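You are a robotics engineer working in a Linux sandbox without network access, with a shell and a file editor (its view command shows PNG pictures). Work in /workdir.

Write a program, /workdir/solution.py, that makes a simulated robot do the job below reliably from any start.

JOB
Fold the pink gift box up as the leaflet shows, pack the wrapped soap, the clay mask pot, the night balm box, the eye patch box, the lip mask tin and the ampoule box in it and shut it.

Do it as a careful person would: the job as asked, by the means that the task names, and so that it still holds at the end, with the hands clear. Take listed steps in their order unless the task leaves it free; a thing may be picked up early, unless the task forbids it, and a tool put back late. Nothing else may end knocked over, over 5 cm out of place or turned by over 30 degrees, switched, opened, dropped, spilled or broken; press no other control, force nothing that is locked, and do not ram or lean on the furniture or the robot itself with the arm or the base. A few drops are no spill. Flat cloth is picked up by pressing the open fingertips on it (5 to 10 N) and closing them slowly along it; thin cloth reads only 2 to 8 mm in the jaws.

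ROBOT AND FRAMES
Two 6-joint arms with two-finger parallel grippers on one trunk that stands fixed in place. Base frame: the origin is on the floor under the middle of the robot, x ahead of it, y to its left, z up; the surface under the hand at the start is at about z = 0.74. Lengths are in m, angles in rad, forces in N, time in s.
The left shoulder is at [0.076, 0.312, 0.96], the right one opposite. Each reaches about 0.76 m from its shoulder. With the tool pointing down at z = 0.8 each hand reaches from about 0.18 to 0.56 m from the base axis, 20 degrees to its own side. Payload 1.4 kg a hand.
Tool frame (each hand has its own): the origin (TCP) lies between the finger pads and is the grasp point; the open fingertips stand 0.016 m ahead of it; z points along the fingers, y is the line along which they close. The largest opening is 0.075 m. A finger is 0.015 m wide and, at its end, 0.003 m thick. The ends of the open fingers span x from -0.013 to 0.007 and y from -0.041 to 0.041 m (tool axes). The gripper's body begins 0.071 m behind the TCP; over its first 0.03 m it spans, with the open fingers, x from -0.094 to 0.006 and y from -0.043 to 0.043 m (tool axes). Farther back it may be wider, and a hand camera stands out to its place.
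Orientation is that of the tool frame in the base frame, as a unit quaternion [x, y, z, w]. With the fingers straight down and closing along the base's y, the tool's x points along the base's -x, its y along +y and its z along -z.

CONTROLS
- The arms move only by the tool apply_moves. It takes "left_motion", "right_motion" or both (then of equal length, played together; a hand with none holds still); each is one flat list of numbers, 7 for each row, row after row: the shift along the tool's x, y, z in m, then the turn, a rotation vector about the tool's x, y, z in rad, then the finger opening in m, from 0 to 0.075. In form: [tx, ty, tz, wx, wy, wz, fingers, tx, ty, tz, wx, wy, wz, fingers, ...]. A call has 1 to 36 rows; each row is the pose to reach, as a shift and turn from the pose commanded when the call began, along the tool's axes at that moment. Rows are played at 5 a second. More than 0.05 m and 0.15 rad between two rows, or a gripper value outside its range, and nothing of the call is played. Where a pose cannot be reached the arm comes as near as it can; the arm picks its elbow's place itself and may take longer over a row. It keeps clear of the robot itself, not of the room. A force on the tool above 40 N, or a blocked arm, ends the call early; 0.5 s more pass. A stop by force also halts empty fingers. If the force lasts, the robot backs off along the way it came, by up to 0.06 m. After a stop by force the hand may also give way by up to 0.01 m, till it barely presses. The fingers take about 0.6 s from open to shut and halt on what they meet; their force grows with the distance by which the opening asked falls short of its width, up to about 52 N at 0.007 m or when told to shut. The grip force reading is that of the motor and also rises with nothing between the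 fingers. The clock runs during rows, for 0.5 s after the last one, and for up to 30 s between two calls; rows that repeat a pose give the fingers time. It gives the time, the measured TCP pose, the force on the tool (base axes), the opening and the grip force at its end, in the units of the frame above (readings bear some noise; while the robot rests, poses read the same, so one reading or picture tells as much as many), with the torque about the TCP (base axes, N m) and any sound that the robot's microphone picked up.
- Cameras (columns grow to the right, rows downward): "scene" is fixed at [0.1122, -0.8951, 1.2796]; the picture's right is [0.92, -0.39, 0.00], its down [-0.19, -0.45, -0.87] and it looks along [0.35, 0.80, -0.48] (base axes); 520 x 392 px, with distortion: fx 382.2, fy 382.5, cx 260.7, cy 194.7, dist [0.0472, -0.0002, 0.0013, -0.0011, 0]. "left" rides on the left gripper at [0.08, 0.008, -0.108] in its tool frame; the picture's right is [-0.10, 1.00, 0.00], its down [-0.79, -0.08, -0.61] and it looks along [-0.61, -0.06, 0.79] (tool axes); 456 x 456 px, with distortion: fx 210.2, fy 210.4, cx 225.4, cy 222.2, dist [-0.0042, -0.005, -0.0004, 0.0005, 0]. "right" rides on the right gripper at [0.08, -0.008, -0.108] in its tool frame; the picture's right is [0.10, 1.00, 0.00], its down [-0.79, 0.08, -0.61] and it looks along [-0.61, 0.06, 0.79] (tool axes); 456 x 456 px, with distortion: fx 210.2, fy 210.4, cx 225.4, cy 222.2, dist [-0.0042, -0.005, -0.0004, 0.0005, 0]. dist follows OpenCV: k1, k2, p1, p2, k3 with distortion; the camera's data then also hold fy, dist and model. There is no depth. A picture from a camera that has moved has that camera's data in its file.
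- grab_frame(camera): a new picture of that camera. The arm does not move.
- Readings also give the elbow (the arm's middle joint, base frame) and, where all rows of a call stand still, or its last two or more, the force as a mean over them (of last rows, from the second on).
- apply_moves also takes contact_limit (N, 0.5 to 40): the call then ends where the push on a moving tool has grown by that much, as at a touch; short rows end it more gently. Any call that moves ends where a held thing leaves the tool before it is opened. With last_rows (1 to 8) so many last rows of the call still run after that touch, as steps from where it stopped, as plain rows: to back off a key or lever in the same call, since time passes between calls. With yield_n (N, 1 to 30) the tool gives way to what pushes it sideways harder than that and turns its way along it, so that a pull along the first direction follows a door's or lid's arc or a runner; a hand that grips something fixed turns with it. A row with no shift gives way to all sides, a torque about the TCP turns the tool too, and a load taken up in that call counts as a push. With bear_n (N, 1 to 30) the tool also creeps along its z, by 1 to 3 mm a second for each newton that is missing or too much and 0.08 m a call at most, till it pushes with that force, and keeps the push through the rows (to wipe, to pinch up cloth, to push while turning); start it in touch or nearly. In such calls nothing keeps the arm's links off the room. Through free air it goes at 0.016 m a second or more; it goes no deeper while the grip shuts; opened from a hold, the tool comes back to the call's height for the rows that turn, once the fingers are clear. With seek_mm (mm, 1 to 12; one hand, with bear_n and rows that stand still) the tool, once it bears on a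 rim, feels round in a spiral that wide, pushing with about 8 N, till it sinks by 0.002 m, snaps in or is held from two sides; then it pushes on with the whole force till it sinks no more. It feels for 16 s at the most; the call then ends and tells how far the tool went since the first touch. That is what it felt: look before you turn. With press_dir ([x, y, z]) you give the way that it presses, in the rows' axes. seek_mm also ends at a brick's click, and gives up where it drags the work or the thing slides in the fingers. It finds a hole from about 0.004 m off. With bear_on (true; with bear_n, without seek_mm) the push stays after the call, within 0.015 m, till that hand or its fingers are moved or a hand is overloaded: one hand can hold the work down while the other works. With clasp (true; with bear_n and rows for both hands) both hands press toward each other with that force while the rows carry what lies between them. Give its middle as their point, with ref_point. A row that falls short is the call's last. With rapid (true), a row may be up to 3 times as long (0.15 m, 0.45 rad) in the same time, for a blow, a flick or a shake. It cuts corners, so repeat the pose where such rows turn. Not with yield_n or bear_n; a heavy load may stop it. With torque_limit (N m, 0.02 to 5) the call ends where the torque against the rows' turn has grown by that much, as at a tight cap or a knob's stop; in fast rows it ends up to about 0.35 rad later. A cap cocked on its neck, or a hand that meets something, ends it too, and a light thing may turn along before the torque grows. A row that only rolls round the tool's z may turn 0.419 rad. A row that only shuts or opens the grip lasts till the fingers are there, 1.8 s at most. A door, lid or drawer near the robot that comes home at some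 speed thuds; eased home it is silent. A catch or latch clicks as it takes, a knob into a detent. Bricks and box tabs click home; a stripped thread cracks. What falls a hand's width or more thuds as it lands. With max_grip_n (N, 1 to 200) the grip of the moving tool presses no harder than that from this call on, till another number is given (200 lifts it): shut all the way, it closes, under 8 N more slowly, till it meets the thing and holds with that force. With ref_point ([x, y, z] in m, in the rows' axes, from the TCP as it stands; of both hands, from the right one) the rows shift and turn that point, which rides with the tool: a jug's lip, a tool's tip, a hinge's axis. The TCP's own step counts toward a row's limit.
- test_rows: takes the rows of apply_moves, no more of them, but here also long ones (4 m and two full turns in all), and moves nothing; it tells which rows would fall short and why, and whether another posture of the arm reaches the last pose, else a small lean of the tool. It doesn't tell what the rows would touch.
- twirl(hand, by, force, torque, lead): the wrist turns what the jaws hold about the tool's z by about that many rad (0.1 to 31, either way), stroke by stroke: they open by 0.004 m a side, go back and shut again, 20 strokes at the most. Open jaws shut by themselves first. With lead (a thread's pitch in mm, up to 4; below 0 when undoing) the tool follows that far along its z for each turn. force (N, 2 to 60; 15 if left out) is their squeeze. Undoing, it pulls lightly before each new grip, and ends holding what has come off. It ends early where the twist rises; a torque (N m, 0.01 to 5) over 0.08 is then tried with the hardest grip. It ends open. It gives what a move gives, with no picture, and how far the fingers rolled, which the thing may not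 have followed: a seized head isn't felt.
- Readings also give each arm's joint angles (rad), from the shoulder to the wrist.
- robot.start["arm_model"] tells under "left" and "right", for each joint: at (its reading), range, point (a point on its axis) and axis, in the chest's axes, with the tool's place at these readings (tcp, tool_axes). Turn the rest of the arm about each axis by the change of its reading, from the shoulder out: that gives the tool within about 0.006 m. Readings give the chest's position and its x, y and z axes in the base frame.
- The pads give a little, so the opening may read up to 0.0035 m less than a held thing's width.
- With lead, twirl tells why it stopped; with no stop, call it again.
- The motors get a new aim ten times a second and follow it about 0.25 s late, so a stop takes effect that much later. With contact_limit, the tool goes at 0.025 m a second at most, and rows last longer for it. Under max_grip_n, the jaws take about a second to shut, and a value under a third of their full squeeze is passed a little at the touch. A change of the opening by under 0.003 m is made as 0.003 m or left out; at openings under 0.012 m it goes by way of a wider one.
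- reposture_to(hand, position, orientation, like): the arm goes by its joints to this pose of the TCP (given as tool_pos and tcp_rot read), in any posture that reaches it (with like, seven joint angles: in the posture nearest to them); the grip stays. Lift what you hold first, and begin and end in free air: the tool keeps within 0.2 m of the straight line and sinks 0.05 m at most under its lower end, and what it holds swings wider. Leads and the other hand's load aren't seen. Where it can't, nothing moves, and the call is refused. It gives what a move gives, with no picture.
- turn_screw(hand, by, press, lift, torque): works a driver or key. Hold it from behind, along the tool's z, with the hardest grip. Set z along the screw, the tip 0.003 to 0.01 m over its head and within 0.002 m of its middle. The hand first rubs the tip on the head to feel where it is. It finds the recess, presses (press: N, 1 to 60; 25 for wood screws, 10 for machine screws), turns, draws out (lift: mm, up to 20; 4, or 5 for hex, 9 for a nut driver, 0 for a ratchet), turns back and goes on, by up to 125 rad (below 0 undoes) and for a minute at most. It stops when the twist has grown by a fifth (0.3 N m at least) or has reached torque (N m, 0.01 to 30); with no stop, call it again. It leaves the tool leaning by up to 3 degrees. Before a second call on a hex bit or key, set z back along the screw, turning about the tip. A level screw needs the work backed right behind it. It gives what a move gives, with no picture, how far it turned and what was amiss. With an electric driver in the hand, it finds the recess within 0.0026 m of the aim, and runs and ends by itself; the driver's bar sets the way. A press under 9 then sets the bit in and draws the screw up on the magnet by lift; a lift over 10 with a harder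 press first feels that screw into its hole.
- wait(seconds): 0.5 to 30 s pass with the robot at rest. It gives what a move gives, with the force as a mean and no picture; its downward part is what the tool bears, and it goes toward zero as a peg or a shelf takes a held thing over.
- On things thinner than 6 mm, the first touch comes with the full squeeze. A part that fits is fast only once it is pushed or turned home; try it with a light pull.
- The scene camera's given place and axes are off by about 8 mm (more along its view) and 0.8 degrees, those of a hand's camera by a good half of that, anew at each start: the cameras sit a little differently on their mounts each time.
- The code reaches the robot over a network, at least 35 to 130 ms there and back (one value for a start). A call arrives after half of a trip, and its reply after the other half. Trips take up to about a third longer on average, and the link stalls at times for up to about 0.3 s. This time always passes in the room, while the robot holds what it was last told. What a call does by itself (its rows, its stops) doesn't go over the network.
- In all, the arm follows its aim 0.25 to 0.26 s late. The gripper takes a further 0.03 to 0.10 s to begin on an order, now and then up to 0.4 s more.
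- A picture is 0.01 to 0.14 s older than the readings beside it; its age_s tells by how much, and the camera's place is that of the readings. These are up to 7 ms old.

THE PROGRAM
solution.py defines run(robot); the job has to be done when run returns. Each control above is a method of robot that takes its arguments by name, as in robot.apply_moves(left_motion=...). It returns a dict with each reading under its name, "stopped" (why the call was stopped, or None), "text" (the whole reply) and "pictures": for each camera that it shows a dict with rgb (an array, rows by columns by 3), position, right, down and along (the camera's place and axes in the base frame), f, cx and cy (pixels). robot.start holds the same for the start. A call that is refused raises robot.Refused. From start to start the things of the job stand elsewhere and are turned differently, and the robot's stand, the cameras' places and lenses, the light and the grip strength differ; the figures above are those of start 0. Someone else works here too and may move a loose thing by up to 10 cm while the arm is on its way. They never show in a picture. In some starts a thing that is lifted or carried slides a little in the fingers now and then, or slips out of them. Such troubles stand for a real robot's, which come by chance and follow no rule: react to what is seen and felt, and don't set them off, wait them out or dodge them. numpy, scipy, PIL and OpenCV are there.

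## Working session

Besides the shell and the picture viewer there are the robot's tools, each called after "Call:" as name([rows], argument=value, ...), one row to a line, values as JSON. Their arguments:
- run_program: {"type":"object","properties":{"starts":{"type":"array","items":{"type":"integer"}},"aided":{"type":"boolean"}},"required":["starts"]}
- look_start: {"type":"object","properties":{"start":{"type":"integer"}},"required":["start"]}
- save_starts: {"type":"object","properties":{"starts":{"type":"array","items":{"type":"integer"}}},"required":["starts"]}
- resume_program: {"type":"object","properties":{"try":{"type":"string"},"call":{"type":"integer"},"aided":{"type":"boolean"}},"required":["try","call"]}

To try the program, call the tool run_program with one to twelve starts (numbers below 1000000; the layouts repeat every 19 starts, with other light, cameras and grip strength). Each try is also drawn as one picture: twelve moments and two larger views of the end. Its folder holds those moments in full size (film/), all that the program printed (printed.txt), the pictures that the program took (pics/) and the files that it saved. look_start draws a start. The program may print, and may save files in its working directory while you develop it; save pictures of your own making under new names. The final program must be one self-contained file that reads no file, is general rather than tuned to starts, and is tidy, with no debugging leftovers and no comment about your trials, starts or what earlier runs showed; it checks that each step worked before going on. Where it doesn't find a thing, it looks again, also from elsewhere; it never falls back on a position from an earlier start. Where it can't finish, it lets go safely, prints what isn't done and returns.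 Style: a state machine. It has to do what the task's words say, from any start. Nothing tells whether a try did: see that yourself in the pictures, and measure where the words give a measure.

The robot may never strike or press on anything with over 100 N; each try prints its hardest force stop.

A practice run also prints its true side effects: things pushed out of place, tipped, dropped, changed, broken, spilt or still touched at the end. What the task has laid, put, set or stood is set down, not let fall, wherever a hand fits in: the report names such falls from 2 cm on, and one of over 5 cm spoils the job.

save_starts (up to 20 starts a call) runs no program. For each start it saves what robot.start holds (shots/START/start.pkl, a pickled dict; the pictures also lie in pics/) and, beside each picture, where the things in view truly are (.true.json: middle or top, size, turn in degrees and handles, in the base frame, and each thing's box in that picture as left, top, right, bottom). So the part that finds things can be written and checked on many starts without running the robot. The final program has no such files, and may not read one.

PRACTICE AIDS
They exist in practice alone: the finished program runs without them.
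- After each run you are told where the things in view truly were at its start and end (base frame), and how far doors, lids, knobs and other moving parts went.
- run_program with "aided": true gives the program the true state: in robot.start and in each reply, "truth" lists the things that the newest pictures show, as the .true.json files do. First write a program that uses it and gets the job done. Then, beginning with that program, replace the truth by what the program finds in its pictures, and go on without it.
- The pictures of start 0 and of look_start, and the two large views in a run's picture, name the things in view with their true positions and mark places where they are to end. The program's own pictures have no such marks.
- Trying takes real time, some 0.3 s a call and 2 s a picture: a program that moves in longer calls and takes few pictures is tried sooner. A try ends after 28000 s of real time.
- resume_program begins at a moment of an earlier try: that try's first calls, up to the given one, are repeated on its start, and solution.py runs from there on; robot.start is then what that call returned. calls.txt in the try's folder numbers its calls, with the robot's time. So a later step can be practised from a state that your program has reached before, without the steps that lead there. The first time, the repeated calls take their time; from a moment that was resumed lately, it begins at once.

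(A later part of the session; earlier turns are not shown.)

```bash
cd /workdir; ls; ls dev; wc -l dev/*.py
```

```text
__pycache__
dev
pics
runs
shots
solution.py
start0
v
an1.py
an2.py
base0.py
cl.py
e_scrape.py
fitk.py
fitk2.py
fl.sh
kin0.py
last.sh
lib.py
lid.sh
looks.sh
mont.py
old_claw.py
p1_core.py
p2_box.py
p3_see.py
p4_know.py
p5_arm.py
p5_room.py
p6_rig.py
p7_fold.py
p8_wall.py
rect.py
rl.py
show.py
t1.py
t10.py
t11.py
t12.py
t13.py
t14.py
t15.py
t16.py
t17.py
t18.py
t19.py
t2.py
t20.py
t3.py
t4.py
t5.py
t6.py
t7.py
t8.py
t9.py
tilt.py
top.py
tr.sh
x.sh
x_bot.py
x_dev.py
y.sh
    15 dev/an1.py
    17 dev/an2.py
    29 dev/base0.py
    15 dev/cl.py
    18 dev/e_scrape.py
    20 dev/fitk.py
    10 dev/fitk2.py
    29 dev/kin0.py
    48 dev/lib.py
    14 dev/mont.py
   127 dev/old_claw.py
   167 dev/p1_core.py
   143 dev/p2_box.py
   258 dev/p3_see.py
   170 dev/p4_know.py
   244 dev/p5_arm.py
    42 dev/p5_room.py
   297 dev/p6_rig.py
   340 dev/p7_fold.py
   143 dev/p8_wall.py
    22 dev/rect.py
     8 dev/rl.py
     8 dev/show.py
    20 dev/t1.py
    13 dev/t10.py
    27 dev/t11.py
     5 dev/t12.py
    17 dev/t13.py
     7 dev/t14.py
    28 dev/t15.py
    15 dev/t16.py
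    11 dev/t17.py
    14 dev/t18.py
    14 dev/t19.py
    20 dev/t2.py
     7 dev/t20.py
    31 dev/t3.py
    23 dev/t4.py
     9 dev/t5.py
    15 dev/t6.py
    18 dev/t7.py
    18 dev/t8.py
     6 dev/t9.py
    21 dev/tilt.py
    15 dev/top.py
   252 dev/x_bot.py
   115 dev/x_dev.py
  2905 total
```

View /workdir/start0/pics/000_scene.png

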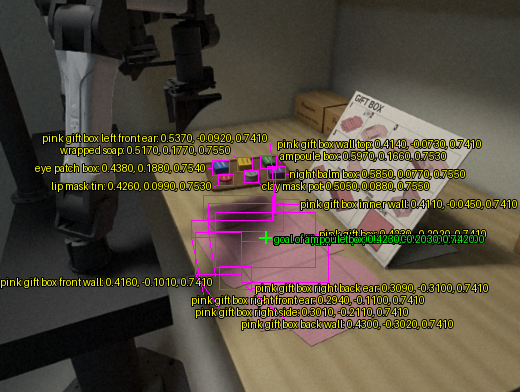

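```bash
cd /workdir/dev; cat p1_core.py p2_box.py p5_arm.py
```

```text
import contextlib
import itertools
import math

import cv2
import numpy as np
from scipy.linalg import block_diag
from scipy.spatial.transform import Rotation

HANDS = ("left", "right")
UP = np.array([0.0, 0.0, 1.0])
OPEN = 0.075
TIP = np.array([0.0, 0.0, 0.016])       # end of the shut fingers, tool frame


# ---------------------------------------------------------------- geometry

def unit(v):
    v = np.asarray(v, float)
    return v / np.linalg.norm(v)


def turn(axis, angle):
    """Rotation matrix about a unit axis."""
    x, y, z = axis
    c, s = math.cos(angle), math.sin(angle)
    k = 1 - c
    return np.array([[c + x * x * k, x * y * k - z * s, x * z * k + y * s],
                     [y * x * k + z * s, c + y * y * k, y * z * k - x * s],
                     [z * x * k - y * s, z * y * k + x * s, c + z * z * k]])


def rot_exp(w):
    angle = math.sqrt(w[0] ** 2 + w[1] ** 2 + w[2] ** 2)
    return np.eye(3) if angle < 1e-12 else turn(np.asarray(w) / angle, angle)


def rot_log(R):
    w = 0.5 * np.array([R[2, 1] - R[1, 2], R[0, 2] - R[2, 0], R[1, 0] - R[0, 1]])
    s, c = math.sqrt(w @ w), 0.5 * (R[0, 0] + R[1, 1] + R[2, 2] - 1)
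    if c < -0.99:
        return Rotation.from_matrix(R).as_rotvec()
    return w if s < 1e-9 else w * (math.atan2(s, c) / s)


def pose(R=None, p=(0.0, 0.0, 0.0)):
    T = np.eye(4)
    if R is not None:
        T[:3, :3] = R
    T[:3, 3] = p
    return T


def inverse(T):
    return pose(T[:3, :3].T, -T[:3, :3].T @ T[:3, 3])


def carry(T, points):
    return np.asarray(points, float) @ T[:3, :3].T + T[:3, 3]


def shifted(T, way):
    return pose(T[:3, :3], T[:3, 3] + way)


def twisted(T, twist, pivot):
    """A pose shifted by twist[:3] and turned by twist[3:] about a pivot."""
    R = rot_exp(twist[3:])
    return pose(R, pivot - R @ pivot + twist[:3]) @ T


def blend(A, B, t):
    R = A[:3, :3] @ rot_exp(t * rot_log(A[:3, :3].T @ B[:3, :3]))
    return pose(R, A[:3, 3] + t * (B[:3, 3] - A[:3, 3]))


def apart(A, B):
    """Distance and angle between two poses."""
    return (float(np.linalg.norm(A[:3, 3] - B[:3, 3])),
            float(np.linalg.norm(rot_log(A[:3, :3].T @ B[:3, :3]))))


def axes(z, x):
    """Tool axes with the fingers along z and the camera side towards x."""
    z = unit(z)
    x = unit(np.asarray(x, float) - z * (z @ x))
    return np.column_stack([x, np.cross(z, x), z])


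def tool_at(point, R, contact=TIP):
    """Tool pose that puts a point of the tool at a place."""
    return pose(R, np.asarray(point, float) - R @ contact)


class Kinematics:
    """Forward and inverse kinematics of one arm, from the robot's own arm model."""
    JOINTS = [0, 1, 3, 4, 5, 6]
    SQUARE = np.radians([0, 0, 90, 90, 90, 0])      # upper arm up, forearm ahead, fingers down

    def __init__(self, start, hand):
        model = start["arm_model"][hand]
        chest = np.array(start["chest position"])
        self.q0 = np.array(model["at"])[self.JOINTS]
        self.range = np.array(model["range"])[self.JOINTS]
        self.point = np.array(model["point"])[self.JOINTS] + chest
        self.axis = np.array([unit(model["axis"][j]) for j in self.JOINTS])
        R = Rotation.from_matrix(np.array(model["tool_axes"]).T).as_matrix()
        self.home = pose(R, np.array(model["tcp"]) + chest)
        tool, axis, point = self.chain(self.SQUARE)
        self.sense = np.sign(axis.sum(1)) * [1, 1, 1, 1, -1, -1]    # the arms mirror each other
        wrist = np.r_[point[5, :2], point[4, 2]]
        self.base, self.wrist = point[0] * [1, 1, 0], carry(inverse(tool), wrist)
        flat = (np.vstack([point[1:4], wrist]) - self.base) @ [1j, 0, 1]
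        self.shoulder, self.links = flat[0], np.diff(flat)     # as z + ix in the arm's plane

    def chain(self, q):
        """Tool pose, and the axis and a point of each joint."""
        R, t = np.eye(3), np.zeros(3)
        axis, point = np.empty((6, 3)), np.empty((6, 3))
        for j in range(6):
            axis[j], point[j] = R @ self.axis[j], R @ self.point[j] + t
            R = R @ turn(self.axis[j], q[j] - self.q0[j])
            t = point[j] - R @ self.point[j]
        return pose(R, t) @ self.home, axis, point

    def forward(self, q):
        return self.chain(q)[0]

    def jacobian(self, q):
        T, axis, point = self.chain(q)
        return np.vstack([np.cross(axis, T[:3, 3] - point).T, axis.T])

    def solve(self, T):
        """Joint angles for a pose or an array of poses; out of reach, the elbow is straight."""
        T = np.asarray(T)
        wrist = T[..., :3, :3] @ self.wrist + T[..., :3, 3] - self.base
        heading = np.arctan2(wrist[..., 1], wrist[..., 0])
        c, s = np.cos(heading)[..., None], np.sin(heading)[..., None]
        flat = T[..., 2, :3] + 1j * (c * T[..., 0, :3] + s * T[..., 1, :3])
        aside = c * T[..., 1, :3] - s * T[..., 0, :3]
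        pitch = np.angle(-flat[..., 2])
        upper, fore, last = self.links
        span = (wrist[..., 2] + 1j * np.hypot(wrist[..., 0], wrist[..., 1])
                - last * np.exp(1j * pitch) - self.shoulder)
        cosine = (abs(span) ** 2 - abs(upper) ** 2 - abs(fore) ** 2) / (2 * abs(upper * fore))
        elbow = np.arccos(np.clip(cosine, -1, 1)) - np.angle(fore / upper)
        shoulder = np.angle(span / (upper + fore * np.exp(1j * elbow)))
        ahead = (flat * np.exp(-1j * pitch)[..., None]).imag
        return self.SQUARE + self.sense * np.stack(
            [heading, shoulder, elbow, pitch - shoulder - elbow, -np.arcsin(aside[..., 2]),
             np.arctan2(ahead[..., 1], -ahead[..., 0])], -1)

    def balls(self, T):
        """Middles of the balls that cover the hand and the forearm, for an array of poses."""
        T = np.asarray(T)
        heading, shoulder, elbow, wrist = np.moveaxis(
            ((self.solve(T) - self.SQUARE) * self.sense)[..., :4], -1, 0)
        upper, fore, last = self.links
        first = self.shoulder + upper * np.exp(1j * shoulder)
        link, down = fore * np.exp(1j * (shoulder + elbow)), np.exp(1j * (shoulder + elbow + wrist))
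        flat = np.stack([0.3 * link, 0.65 * link, link, link + last * down,
                         link + (last - 0.009 + 0.077j) * down], -1) + first[..., None]
        arm = self.base + np.stack([flat.imag * np.cos(heading)[..., None],
                                    flat.imag * np.sin(heading)[..., None], flat.real], -1)
        hand = np.array([[-0.005, 0.03, -0.015, 1], [-0.005, -0.03, -0.015, 1],
                         [-0.044, 0, -0.1, 1], [0.065, 0, -0.1, 1]]) @ T[..., :3, :].swapaxes(-1, -2)
        return np.concatenate([arm, hand], -2)


# ---------------------------------------------------------------- the box

TABLE = 0.74
CARD = 0.0015                           # thickness of the card
MID = 0.00085                           # height of the creases over the table


class Panel:
    """A flat part of the blank. Measures are in mm in the flat blank: u across the
    sides, v towards the front wall, from the middle of the floor."""

    def __init__(self, parent, hinge, out, outline):
        self.parent = parent
        self.hinge = np.array([*hinge, 0.0]) / 1000
        self.out = np.array([*out, 0.0])
        self.axis = np.cross(self.out, UP)
        corners = np.array([[u, v, 0.0] for u, v in outline]) / 1000
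        sides = np.roll(corners, -1, 0) - corners
        if np.cross(sides[0], sides[1])[2] < 0:
            corners = corners[::-1]
            sides = np.roll(corners, -1, 0) - corners
        self.corners = corners
        self.normals = np.array([unit(np.cross(s, UP)) for s in sides])
        self.limits = (self.normals * corners).sum(1)
        self.length = float(((corners - self.hinge) @ self.out).max())
        rim = np.vstack([np.linspace(a, a + side, int(np.linalg.norm(side) / 0.005) + 2)
                         for a, side in zip(corners, sides)])
        self.rim = rim[(rim - self.hinge) @ self.out > 0.003] if parent else rim[:0]


def both_ways(half):
    return half + [(-u, v) for u, v in half[::-1]]


def blank_panels():
    panels = {
        "floor": Panel(None, (0, 0), (1, 0), both_ways([(96, -74.5), (96, 74.5)])),
        "front": Panel("floor", (0, 74.5), (0, 1), both_ways([(95.5, 74.5), (95.5, 126.5)])),
        "top": Panel("front", (0, 126.5), (0, 1), both_ways([(95.5, 126.5), (95.5, 131.3)])),
        "inner": Panel("top", (0, 131.3), (0, 1), both_ways([(93, 131.3), (93, 182.7)])),
        "back": Panel("floor", (0, -74.5), (0, -1), both_ways([(95.5, -126.5), (95.5, -74.5)])),
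        "lid": Panel("back", (0, -126.5), (0, -1), both_ways([(92.5, -268.5), (92.5, -126.5)])),
        "flap": Panel("lid", (0, -268.5), (0, -1), both_ways([(76.5, -313.5), (87.6, -268.5)])),
    }
    for name, s in (("near", -1), ("far", 1)):
        def mirror(outline):
            return [(s * u, v) for u, v in outline]
        panels[name] = Panel("floor", (s * 96, 0), (s, 0), mirror(
            [(96, -72.2), (148, -72.2), (148, 72.2), (96, 72.2)]))
        panels[name + " front ear"] = Panel(name, (s * 122, 72.2), (0, 1), mirror(
            [(97.6, 72.2), (146.8, 72.2), (146.8, 113), (135.7, 131.5), (97.6, 131.5)]))
        panels[name + " back ear"] = Panel(name, (s * 122, -72.2), (0, -1), mirror(
            [(97.6, -72.2), (146.8, -72.2), (146.8, -110.5), (135.7, -128.8), (97.6, -128.8)]))
        panels[name + " wing"] = Panel("lid", (s * 92.5, -197), (s, 0), mirror(
            [(92.5, -129), (136.2, -179), (136.2, -245.5), (92.5, -263.5)]))
    return panels


PANELS = blank_panels()
CREASES = [name for name in PANELS if name != "floor"]


def lineage(name):
    return [name] + lineage(PANELS[name].parent) if name else []


CARRIES = {crease: np.array([crease in lineage(name) for name in PANELS]) for crease in CREASES}


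class Box:
    """Where the box stands and how far each crease is folded (rad)."""

    def __init__(self, x, y, yaw, folds=None):
        self.x, self.y, self.yaw = x, y, yaw
        self.folds = dict.fromkeys(CREASES, 0.0) | (folds or {})

    def moved(self, x, y, yaw):
        return Box(x, y, yaw, self.folds)

    def turned(self, angle, point):
        """Turned about a point of its own."""
        way = turn(UP, self.yaw) @ (point - turn(UP, angle) @ point)
        return self.moved(self.x + way[0], self.y + way[1], self.yaw + angle)

    def folded(self, folds):
        return Box(self.x, self.y, self.yaw, self.folds | folds)

    def frame(self):
        return pose(turn(UP, self.yaw), [self.x, self.y, TABLE])

    def frames(self):
        """For each panel, the motion from the flat blank to where it is now."""
        frames = {"floor": self.frame() @ pose(p=UP * MID)}
        for name in CREASES:
            panel = PANELS[name]
            R = turn(panel.axis, self.folds[name])
            frames[name] = frames[panel.parent] @ pose(R, panel.hinge - R @ panel.hinge)
        return frames

    def corners(self):
        return np.vstack([carry(T, PANELS[name].corners) for name, T in self.frames().items()])

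    def rims(self, *without):
        """Points on the edges of the panels that stand off the table."""
        points = np.vstack([carry(T, PANELS[name].rim) for name, T in self.frames().items()
                            if name not in without])
        return points[points[:, 2] > TABLE + 0.008]


class Crease:
    """A crease of a box: a point of it, and the directions round it."""

    def __init__(self, box, name, along=0.0):
        panel = PANELS[name]
        T = box.frames()[panel.parent]
        self.point, self.length = carry(T, panel.hinge + along * panel.axis), panel.length
        self.out, self.up, self.axis = T[:3, :3] @ panel.out, T[:3, 2], T[:3, :3] @ panel.axis

    def way(self, degrees):
        """Direction of the panel when it is folded that far."""
        return self.out * math.cos(math.radians(degrees)) + self.up * math.sin(math.radians(degrees))

    def at(self, radius, degrees):
        return self.point + radius * self.way(degrees)

    def grip(self, degrees, side, pitch=0.0):
        """Tool axes for taking the panel by its faces, over its edge."""
        return axes(-self.way(degrees), side * self.axis) @ turn([0, 1, 0], math.radians(pitch))


def first_hit(frames, origin, rays):
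    """Number of the panel that each ray meets first, or -1."""
    nearest, hit = np.full(len(rays), np.inf), np.full(len(rays), -1)
    for k, (name, T) in enumerate(frames.items()):
        panel = PANELS[name]
        start, ways = carry(inverse(T), origin), rays @ T[:3, :3]
        depth = -start[2] / np.where(np.abs(ways[:, 2]) < 1e-9, 1e-9, ways[:, 2])
        inside = ((start + depth[:, None] * ways) @ panel.normals.T <= panel.limits).all(1)
        inside &= (depth > 0) & (depth < nearest)
        nearest[inside], hit[inside] = depth[inside], k
    return hit


# ---------------------------------------------------------------- the arms

STIFFNESS = np.array([180.0, 330.0, 160.0, 20.0, 10.0, 10.0])      # of the joints, N m per rad
FLEX = 0.00012                          # m per N that the links give, unseen by the motors
ELBOW_RANGE = (0.6, 2.78)
SLAB = 0.185                            # low down, the hands keep ahead of the robot's base plate
BULK = np.array([[0.08, 0.0, -0.108], [-0.04, 0.05, -0.085], [-0.04, -0.05, -0.085],
                 [-0.04, 0.0, -0.17]])  # camera, ends of the fingers' rail and wrist
RADII = np.array([0.054, 0.054, 0.056, 0.035, 0.035, 0.022, 0.022, 0.04, 0.044])    # of its balls


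def arms_apart(first, second):
    """The least gap between one arm's balls at some poses and the other's at some others.
    Axes before those of the poses are kept."""
    between = np.linalg.norm(first[..., :, None, :, None, :] - second[..., None, :, None, :, :],
                             axis=-1)
    return (between - RADII - RADII[:, None]).min((-4, -3, -2, -1))


def touches(poses, width, points, margin):
    """Whether a hand at any of some poses comes that near to any of some points."""
    poses = np.reshape(poses, (-1, 4, 4))
    x, y, z = np.moveaxis((points - poses[:, None, :3, 3]) @ poses[:, :3, :3], -1, 0)
    back, aside = TIP[2] - z, np.abs(y) - width / 2
    finger = ((back > -margin) & (x < 0.007 + margin) & (x > -0.004 - 0.9 * back - 1.3 * margin)
              & (x > -0.06 - margin) & (aside > -margin)
              & (aside < np.interp(back, [0, 0.03, 0.066], [0.003, 0.006, 0.021]) + margin))
    palm = ((np.abs(back - 0.11) < 0.03 + margin) & (np.abs(x) < 0.095 + margin)
            & (np.abs(y) < 0.052 + margin))
    wrist = (back > 0.11) & (np.hypot(x + 0.035, y) < 0.042 + margin)
    return bool((finger | palm | wrist).any())


class Trouble(Exception):
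    """A step can't be done as it was planned."""


class Halt(Trouble):
    """The robot didn't play a move to its end."""


class Slip(Halt):
    """What the fingers held has left them."""


class Arm:
    """Moves one hand along true tool poses."""

    def __init__(self, rig, hand):
        self.rig, self.hand = rig, hand
        self.kin = Kinematics(rig.robot.start, hand)
        self.aim = self.kin.home            # commanded pose, as the motors see it
        self.width = OPEN                   # commanded opening
        self.goal = self.kin.home           # true pose that was last asked for
        self.trim = np.zeros(3)             # makes up for the joints' friction and sag
        self.mounts = []                    # fits of how the camera sits on the hand

    def get(self, name):
        return self.rig.reading[f"{self.hand}_{name}"]

    def joints(self):
        return np.array(self.get("joint angles"))[Kinematics.JOINTS]

    def read_pose(self):
        return pose(Rotation.from_quat(self.get("tcp_rot")).as_matrix(), self.get("tool_pos"))

    def error(self, q):
        """Twist from the pose that the motors tell to the true one."""
        return self.rig.estimate.arm_error(self.hand, self.kin.jacobian(q))

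    def tool(self):
        T = self.read_pose()
        return twisted(T, self.error(self.joints()), T[:3, 3])

    def view(self, picture):
        """A picture of this hand's camera, placed as well as the fingers in it tell."""
        tool, width = self.read_pose(), self.get("gripper_width")
        if len(self.mounts) < 8:
            twist, share = fit_mount(picture, tool, width)
            if share > 0.7:
                self.mounts.append(twist)
        view = View(picture, self.hand)
        seat = inverse(tool) @ view.pose
        if self.mounts:
            seat = twisted(seat, np.median(self.mounts, 0), seat[:3, 3])
        view.pose = view.given = tool @ seat
        view.pivot, view.gain = tool[:3, 3], Estimate.arm_gain(self.kin.jacobian(self.joints()))
        hide_gripper(view, tool, width)
        return view

    def reaches(self, poses, spare=0.0):
        """Whether the arm can take a pose, or each of an array of them, with room to spare."""
        poses = np.asarray(poses)
        q, (low, high) = self.kin.solve(poses), self.kin.range.T
        bulk = poses[..., :3, :3] @ BULK.T + poses[..., :3, 3:]
        clear = (bulk[..., 0, :] > SLAB + spare) | (bulk[..., 2, :] > TABLE + 0.16)
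        return ((np.minimum(q - low, high - q).min(-1) > 0.08 + 5 * spare) & clear.all(-1)
                & (q[..., 2] > ELBOW_RANGE[0] + 16 * spare) & (q[..., 2] < ELBOW_RANGE[1] - 6 * spare)
                & (bulk[..., 2, :].min(-1) > TABLE + 0.035))

    def effort(self, poses):
        """How far the joints have to go to each pose."""
        return np.abs((self.kin.solve(poses) - self.joints()) * [2, 2, 2, 1, 1, 0.5]).sum(-1)

    def pressing(self, T, point, force):
        """The pose to ask for so that the tool stands at T while a force acts on it at a point."""
        q = self.kin.solve(T)
        give = self.kin.jacobian(q).T @ np.r_[force, np.cross(point - T[:3, 3], force)] / STIFFNESS
        return self.kin.forward(q - give) @ inverse(self.kin.forward(q)) @ T

    def touch(self, T, force=7.0):
        """Come down to about a pose, till the fingers stand on what is there."""
        self.move(shifted(T, 0.011 * UP), hold=1)
        self.settle()
        free = self.get("force")[2]
        for depth in np.arange(-0.001, 0.012, 0.002):
            self.move(shifted(T, -depth * UP), step=0.006)
            if self.get("force")[2] - free > force:
                break

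    def bear(self, T, point, force):
        """Come down to about a pose, and press with that force on a point under the fingers."""
        self.touch(T, 5.0)
        sunk = (self.tool()[2, 3] - T[2, 3]) * UP
        self.move(self.pressing(shifted(T, sunk), point + sunk, force * UP), step=0.005, hold=1)
        for _ in range(3):
            if self.keep(None, force):
                break
            self.move(hold=1)

    def keep(self, T, force):
        """While pressing down, trim the aim towards that force and towards the place of a pose.
        It tells whether the force was right already."""
        softness = (self.kin.jacobian(self.joints())[2] ** 2 / STIFFNESS).sum() + FLEX
        missing = force + 2 - self.get("force")[2]          # the joints' friction reads as 2 N
        self.trim = self.trim - UP * np.clip(0.4 * missing * softness, -0.003, 0.003)
        if T is not None:
            miss = (T[:3, 3] - self.tool()[:3, 3]) * [1, 1, 0]
            self.trim = self.trim + np.clip(0.7 * miss, -0.008, 0.008)
        return abs(missing) < 4.5

    def move(self, *path, width=None, step=0.04, turn_step=0.13, hold=0, **options):
        """Go through poses, each given alone or with a finger opening."""
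        self.width = self.width if width is None else width
        rows = []
        before, opening = self.aim, self.width
        for item in path or [self.goal]:
            self.goal, self.width = item if isinstance(item, tuple) else (item, self.width)
            error = self.error(self.kin.solve(self.goal))
            after = twisted(self.goal, np.r_[self.trim, 0, 0, 0] - error, self.goal[:3, 3])
            count = max(1, math.ceil(max(np.array(apart(before, after)) / [step, turn_step])))
            rows += [(blend(before, after, t), opening + t * (self.width - opening))
                     for t in np.arange(1, count + 1) / count]
            before, opening = after, self.width
        rows += rows[-1:] * hold
        for first in range(0, len(rows), 36):
            self.play(rows[first:first + 36], options)

    def play(self, rows, options):
        back, flat = inverse(self.aim), []
        for T, width in rows:
            D = back @ T
            flat += [*D[:3, 3], *rot_log(D[:3, :3]), min(max(width, 0.0), OPEN)]
        self.rig.call("apply_moves", **{self.hand + "_motion": [float(x) for x in flat]}, **options)
        self.aim = rows[-1][0]
        stopped = self.rig.reading["stopped"]
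        if stopped or "out of reach" in self.rig.reading["text"]:
            for arm in self.rig.arms.values() if stopped else [self]:
                arm.resume()
            kind = Slip if "left the tool" in (stopped or "") else Halt
            raise kind(f"the {self.hand} hand was stopped: {stopped or 'out of reach'}")

    def resume(self):
        """After a stop the command is where the hand has got to."""
        self.aim, self.goal, self.trim = self.read_pose(), self.tool(), np.zeros(3)

    def settle(self, within=0.0015):
        """In free air, take out what the tool is off its goal."""
        for _ in range(2):
            miss = self.goal[:3, 3] - self.tool()[:3, 3]
            if np.linalg.norm(miss) > 0.02:
                goal = self.goal
                self.resume()
                self.move(goal, hold=1)
            elif np.linalg.norm(miss) > within:
                self.trim = self.trim + 0.8 * miss
                self.move(hold=1)

    def route(self, T, since=None):
        """The way to a pose by the joints, no lower than its lower end where that can be."""
        since = self.goal if since is None else since
        start, end = self.kin.solve([since, T])
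        lowest, path = min(since[2, 3], T[2, 3]), []
        for t in np.linspace(0, 1, int(np.abs(end - start).max() / 0.11) + 2)[1:]:
            between = self.kin.forward(start + t * (end - start))
            raised = shifted(between, UP * max(0.0, lowest - between[2, 3]))
            path.append(raised if self.reaches(raised) else between)
        return path

    def travel(self, T, width=None):
        self.trim = np.zeros(3)
        self.move(*self.route(T), width=width, step=0.048, turn_step=0.145, hold=1)

    @property
    def berth(self):
        """Where the hand waits, over its own base."""
        side = np.sign(self.kin.base[1])
        return tool_at([0.26, 0.38 * side, TABLE + 0.2], axes(-UP, [-1.0, 0.0, 0.0]))

    def lift_off(self):
        """Stop pressing down, without dragging what is under the fingers."""
        here = self.tool()
        self.trim = np.zeros(3)
        self.move(shifted(here, 0.003 * UP), shifted(here, 0.015 * UP), step=0.008)

    def rise(self, height, **options):
        """Go straight up, or up and in where the arm is too short, till the tip is that high."""
        way = max(TABLE + height - carry(self.goal, TIP)[2], 0.0) * UP
        inward = unit((self.kin.base - self.goal[:3, 3]) * [1, 1, 0])
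        poses = [shifted(self.goal, way + k * inward) for k in np.arange(0, 0.1, 0.01)]
        if way.any():
            self.move(poses[int(np.argmax(self.reaches(poses)))], **options)

    @property
    def other(self):
        return self.rig.right if self is self.rig.left else self.rig.left

    def gap(self, poses):
        """How near the arm comes to the other one at some poses."""
        return arms_apart(self.kin.balls(poses), self.other.kin.balls([self.other.goal]))

    def back_out(self):
        """From wherever the hand is, open it a little and draw it back and up."""
        self.resume()
        self.move(width=min(self.get("gripper_width") + 0.02, OPEN), hold=2, max_grip_n=200)
        inward = unit((self.kin.base - self.goal[:3, 3]) * [1, 1, 0])
        for way in (0.03 * UP - 0.02 * self.goal[:3, 2], 0.05 * UP):
            poses = [shifted(self.goal, way + k * inward) for k in (0.0, 0.015, 0.04, -0.03)]
            fit = [self.reaches(T) and self.gap([T]) > min(self.gap([self.goal]), 0.01)
                   for T in poses]
            if any(fit) and carry(self.goal, TIP)[2] < TABLE + 0.12:
                self.move(poses[int(np.argmax(fit))])
```

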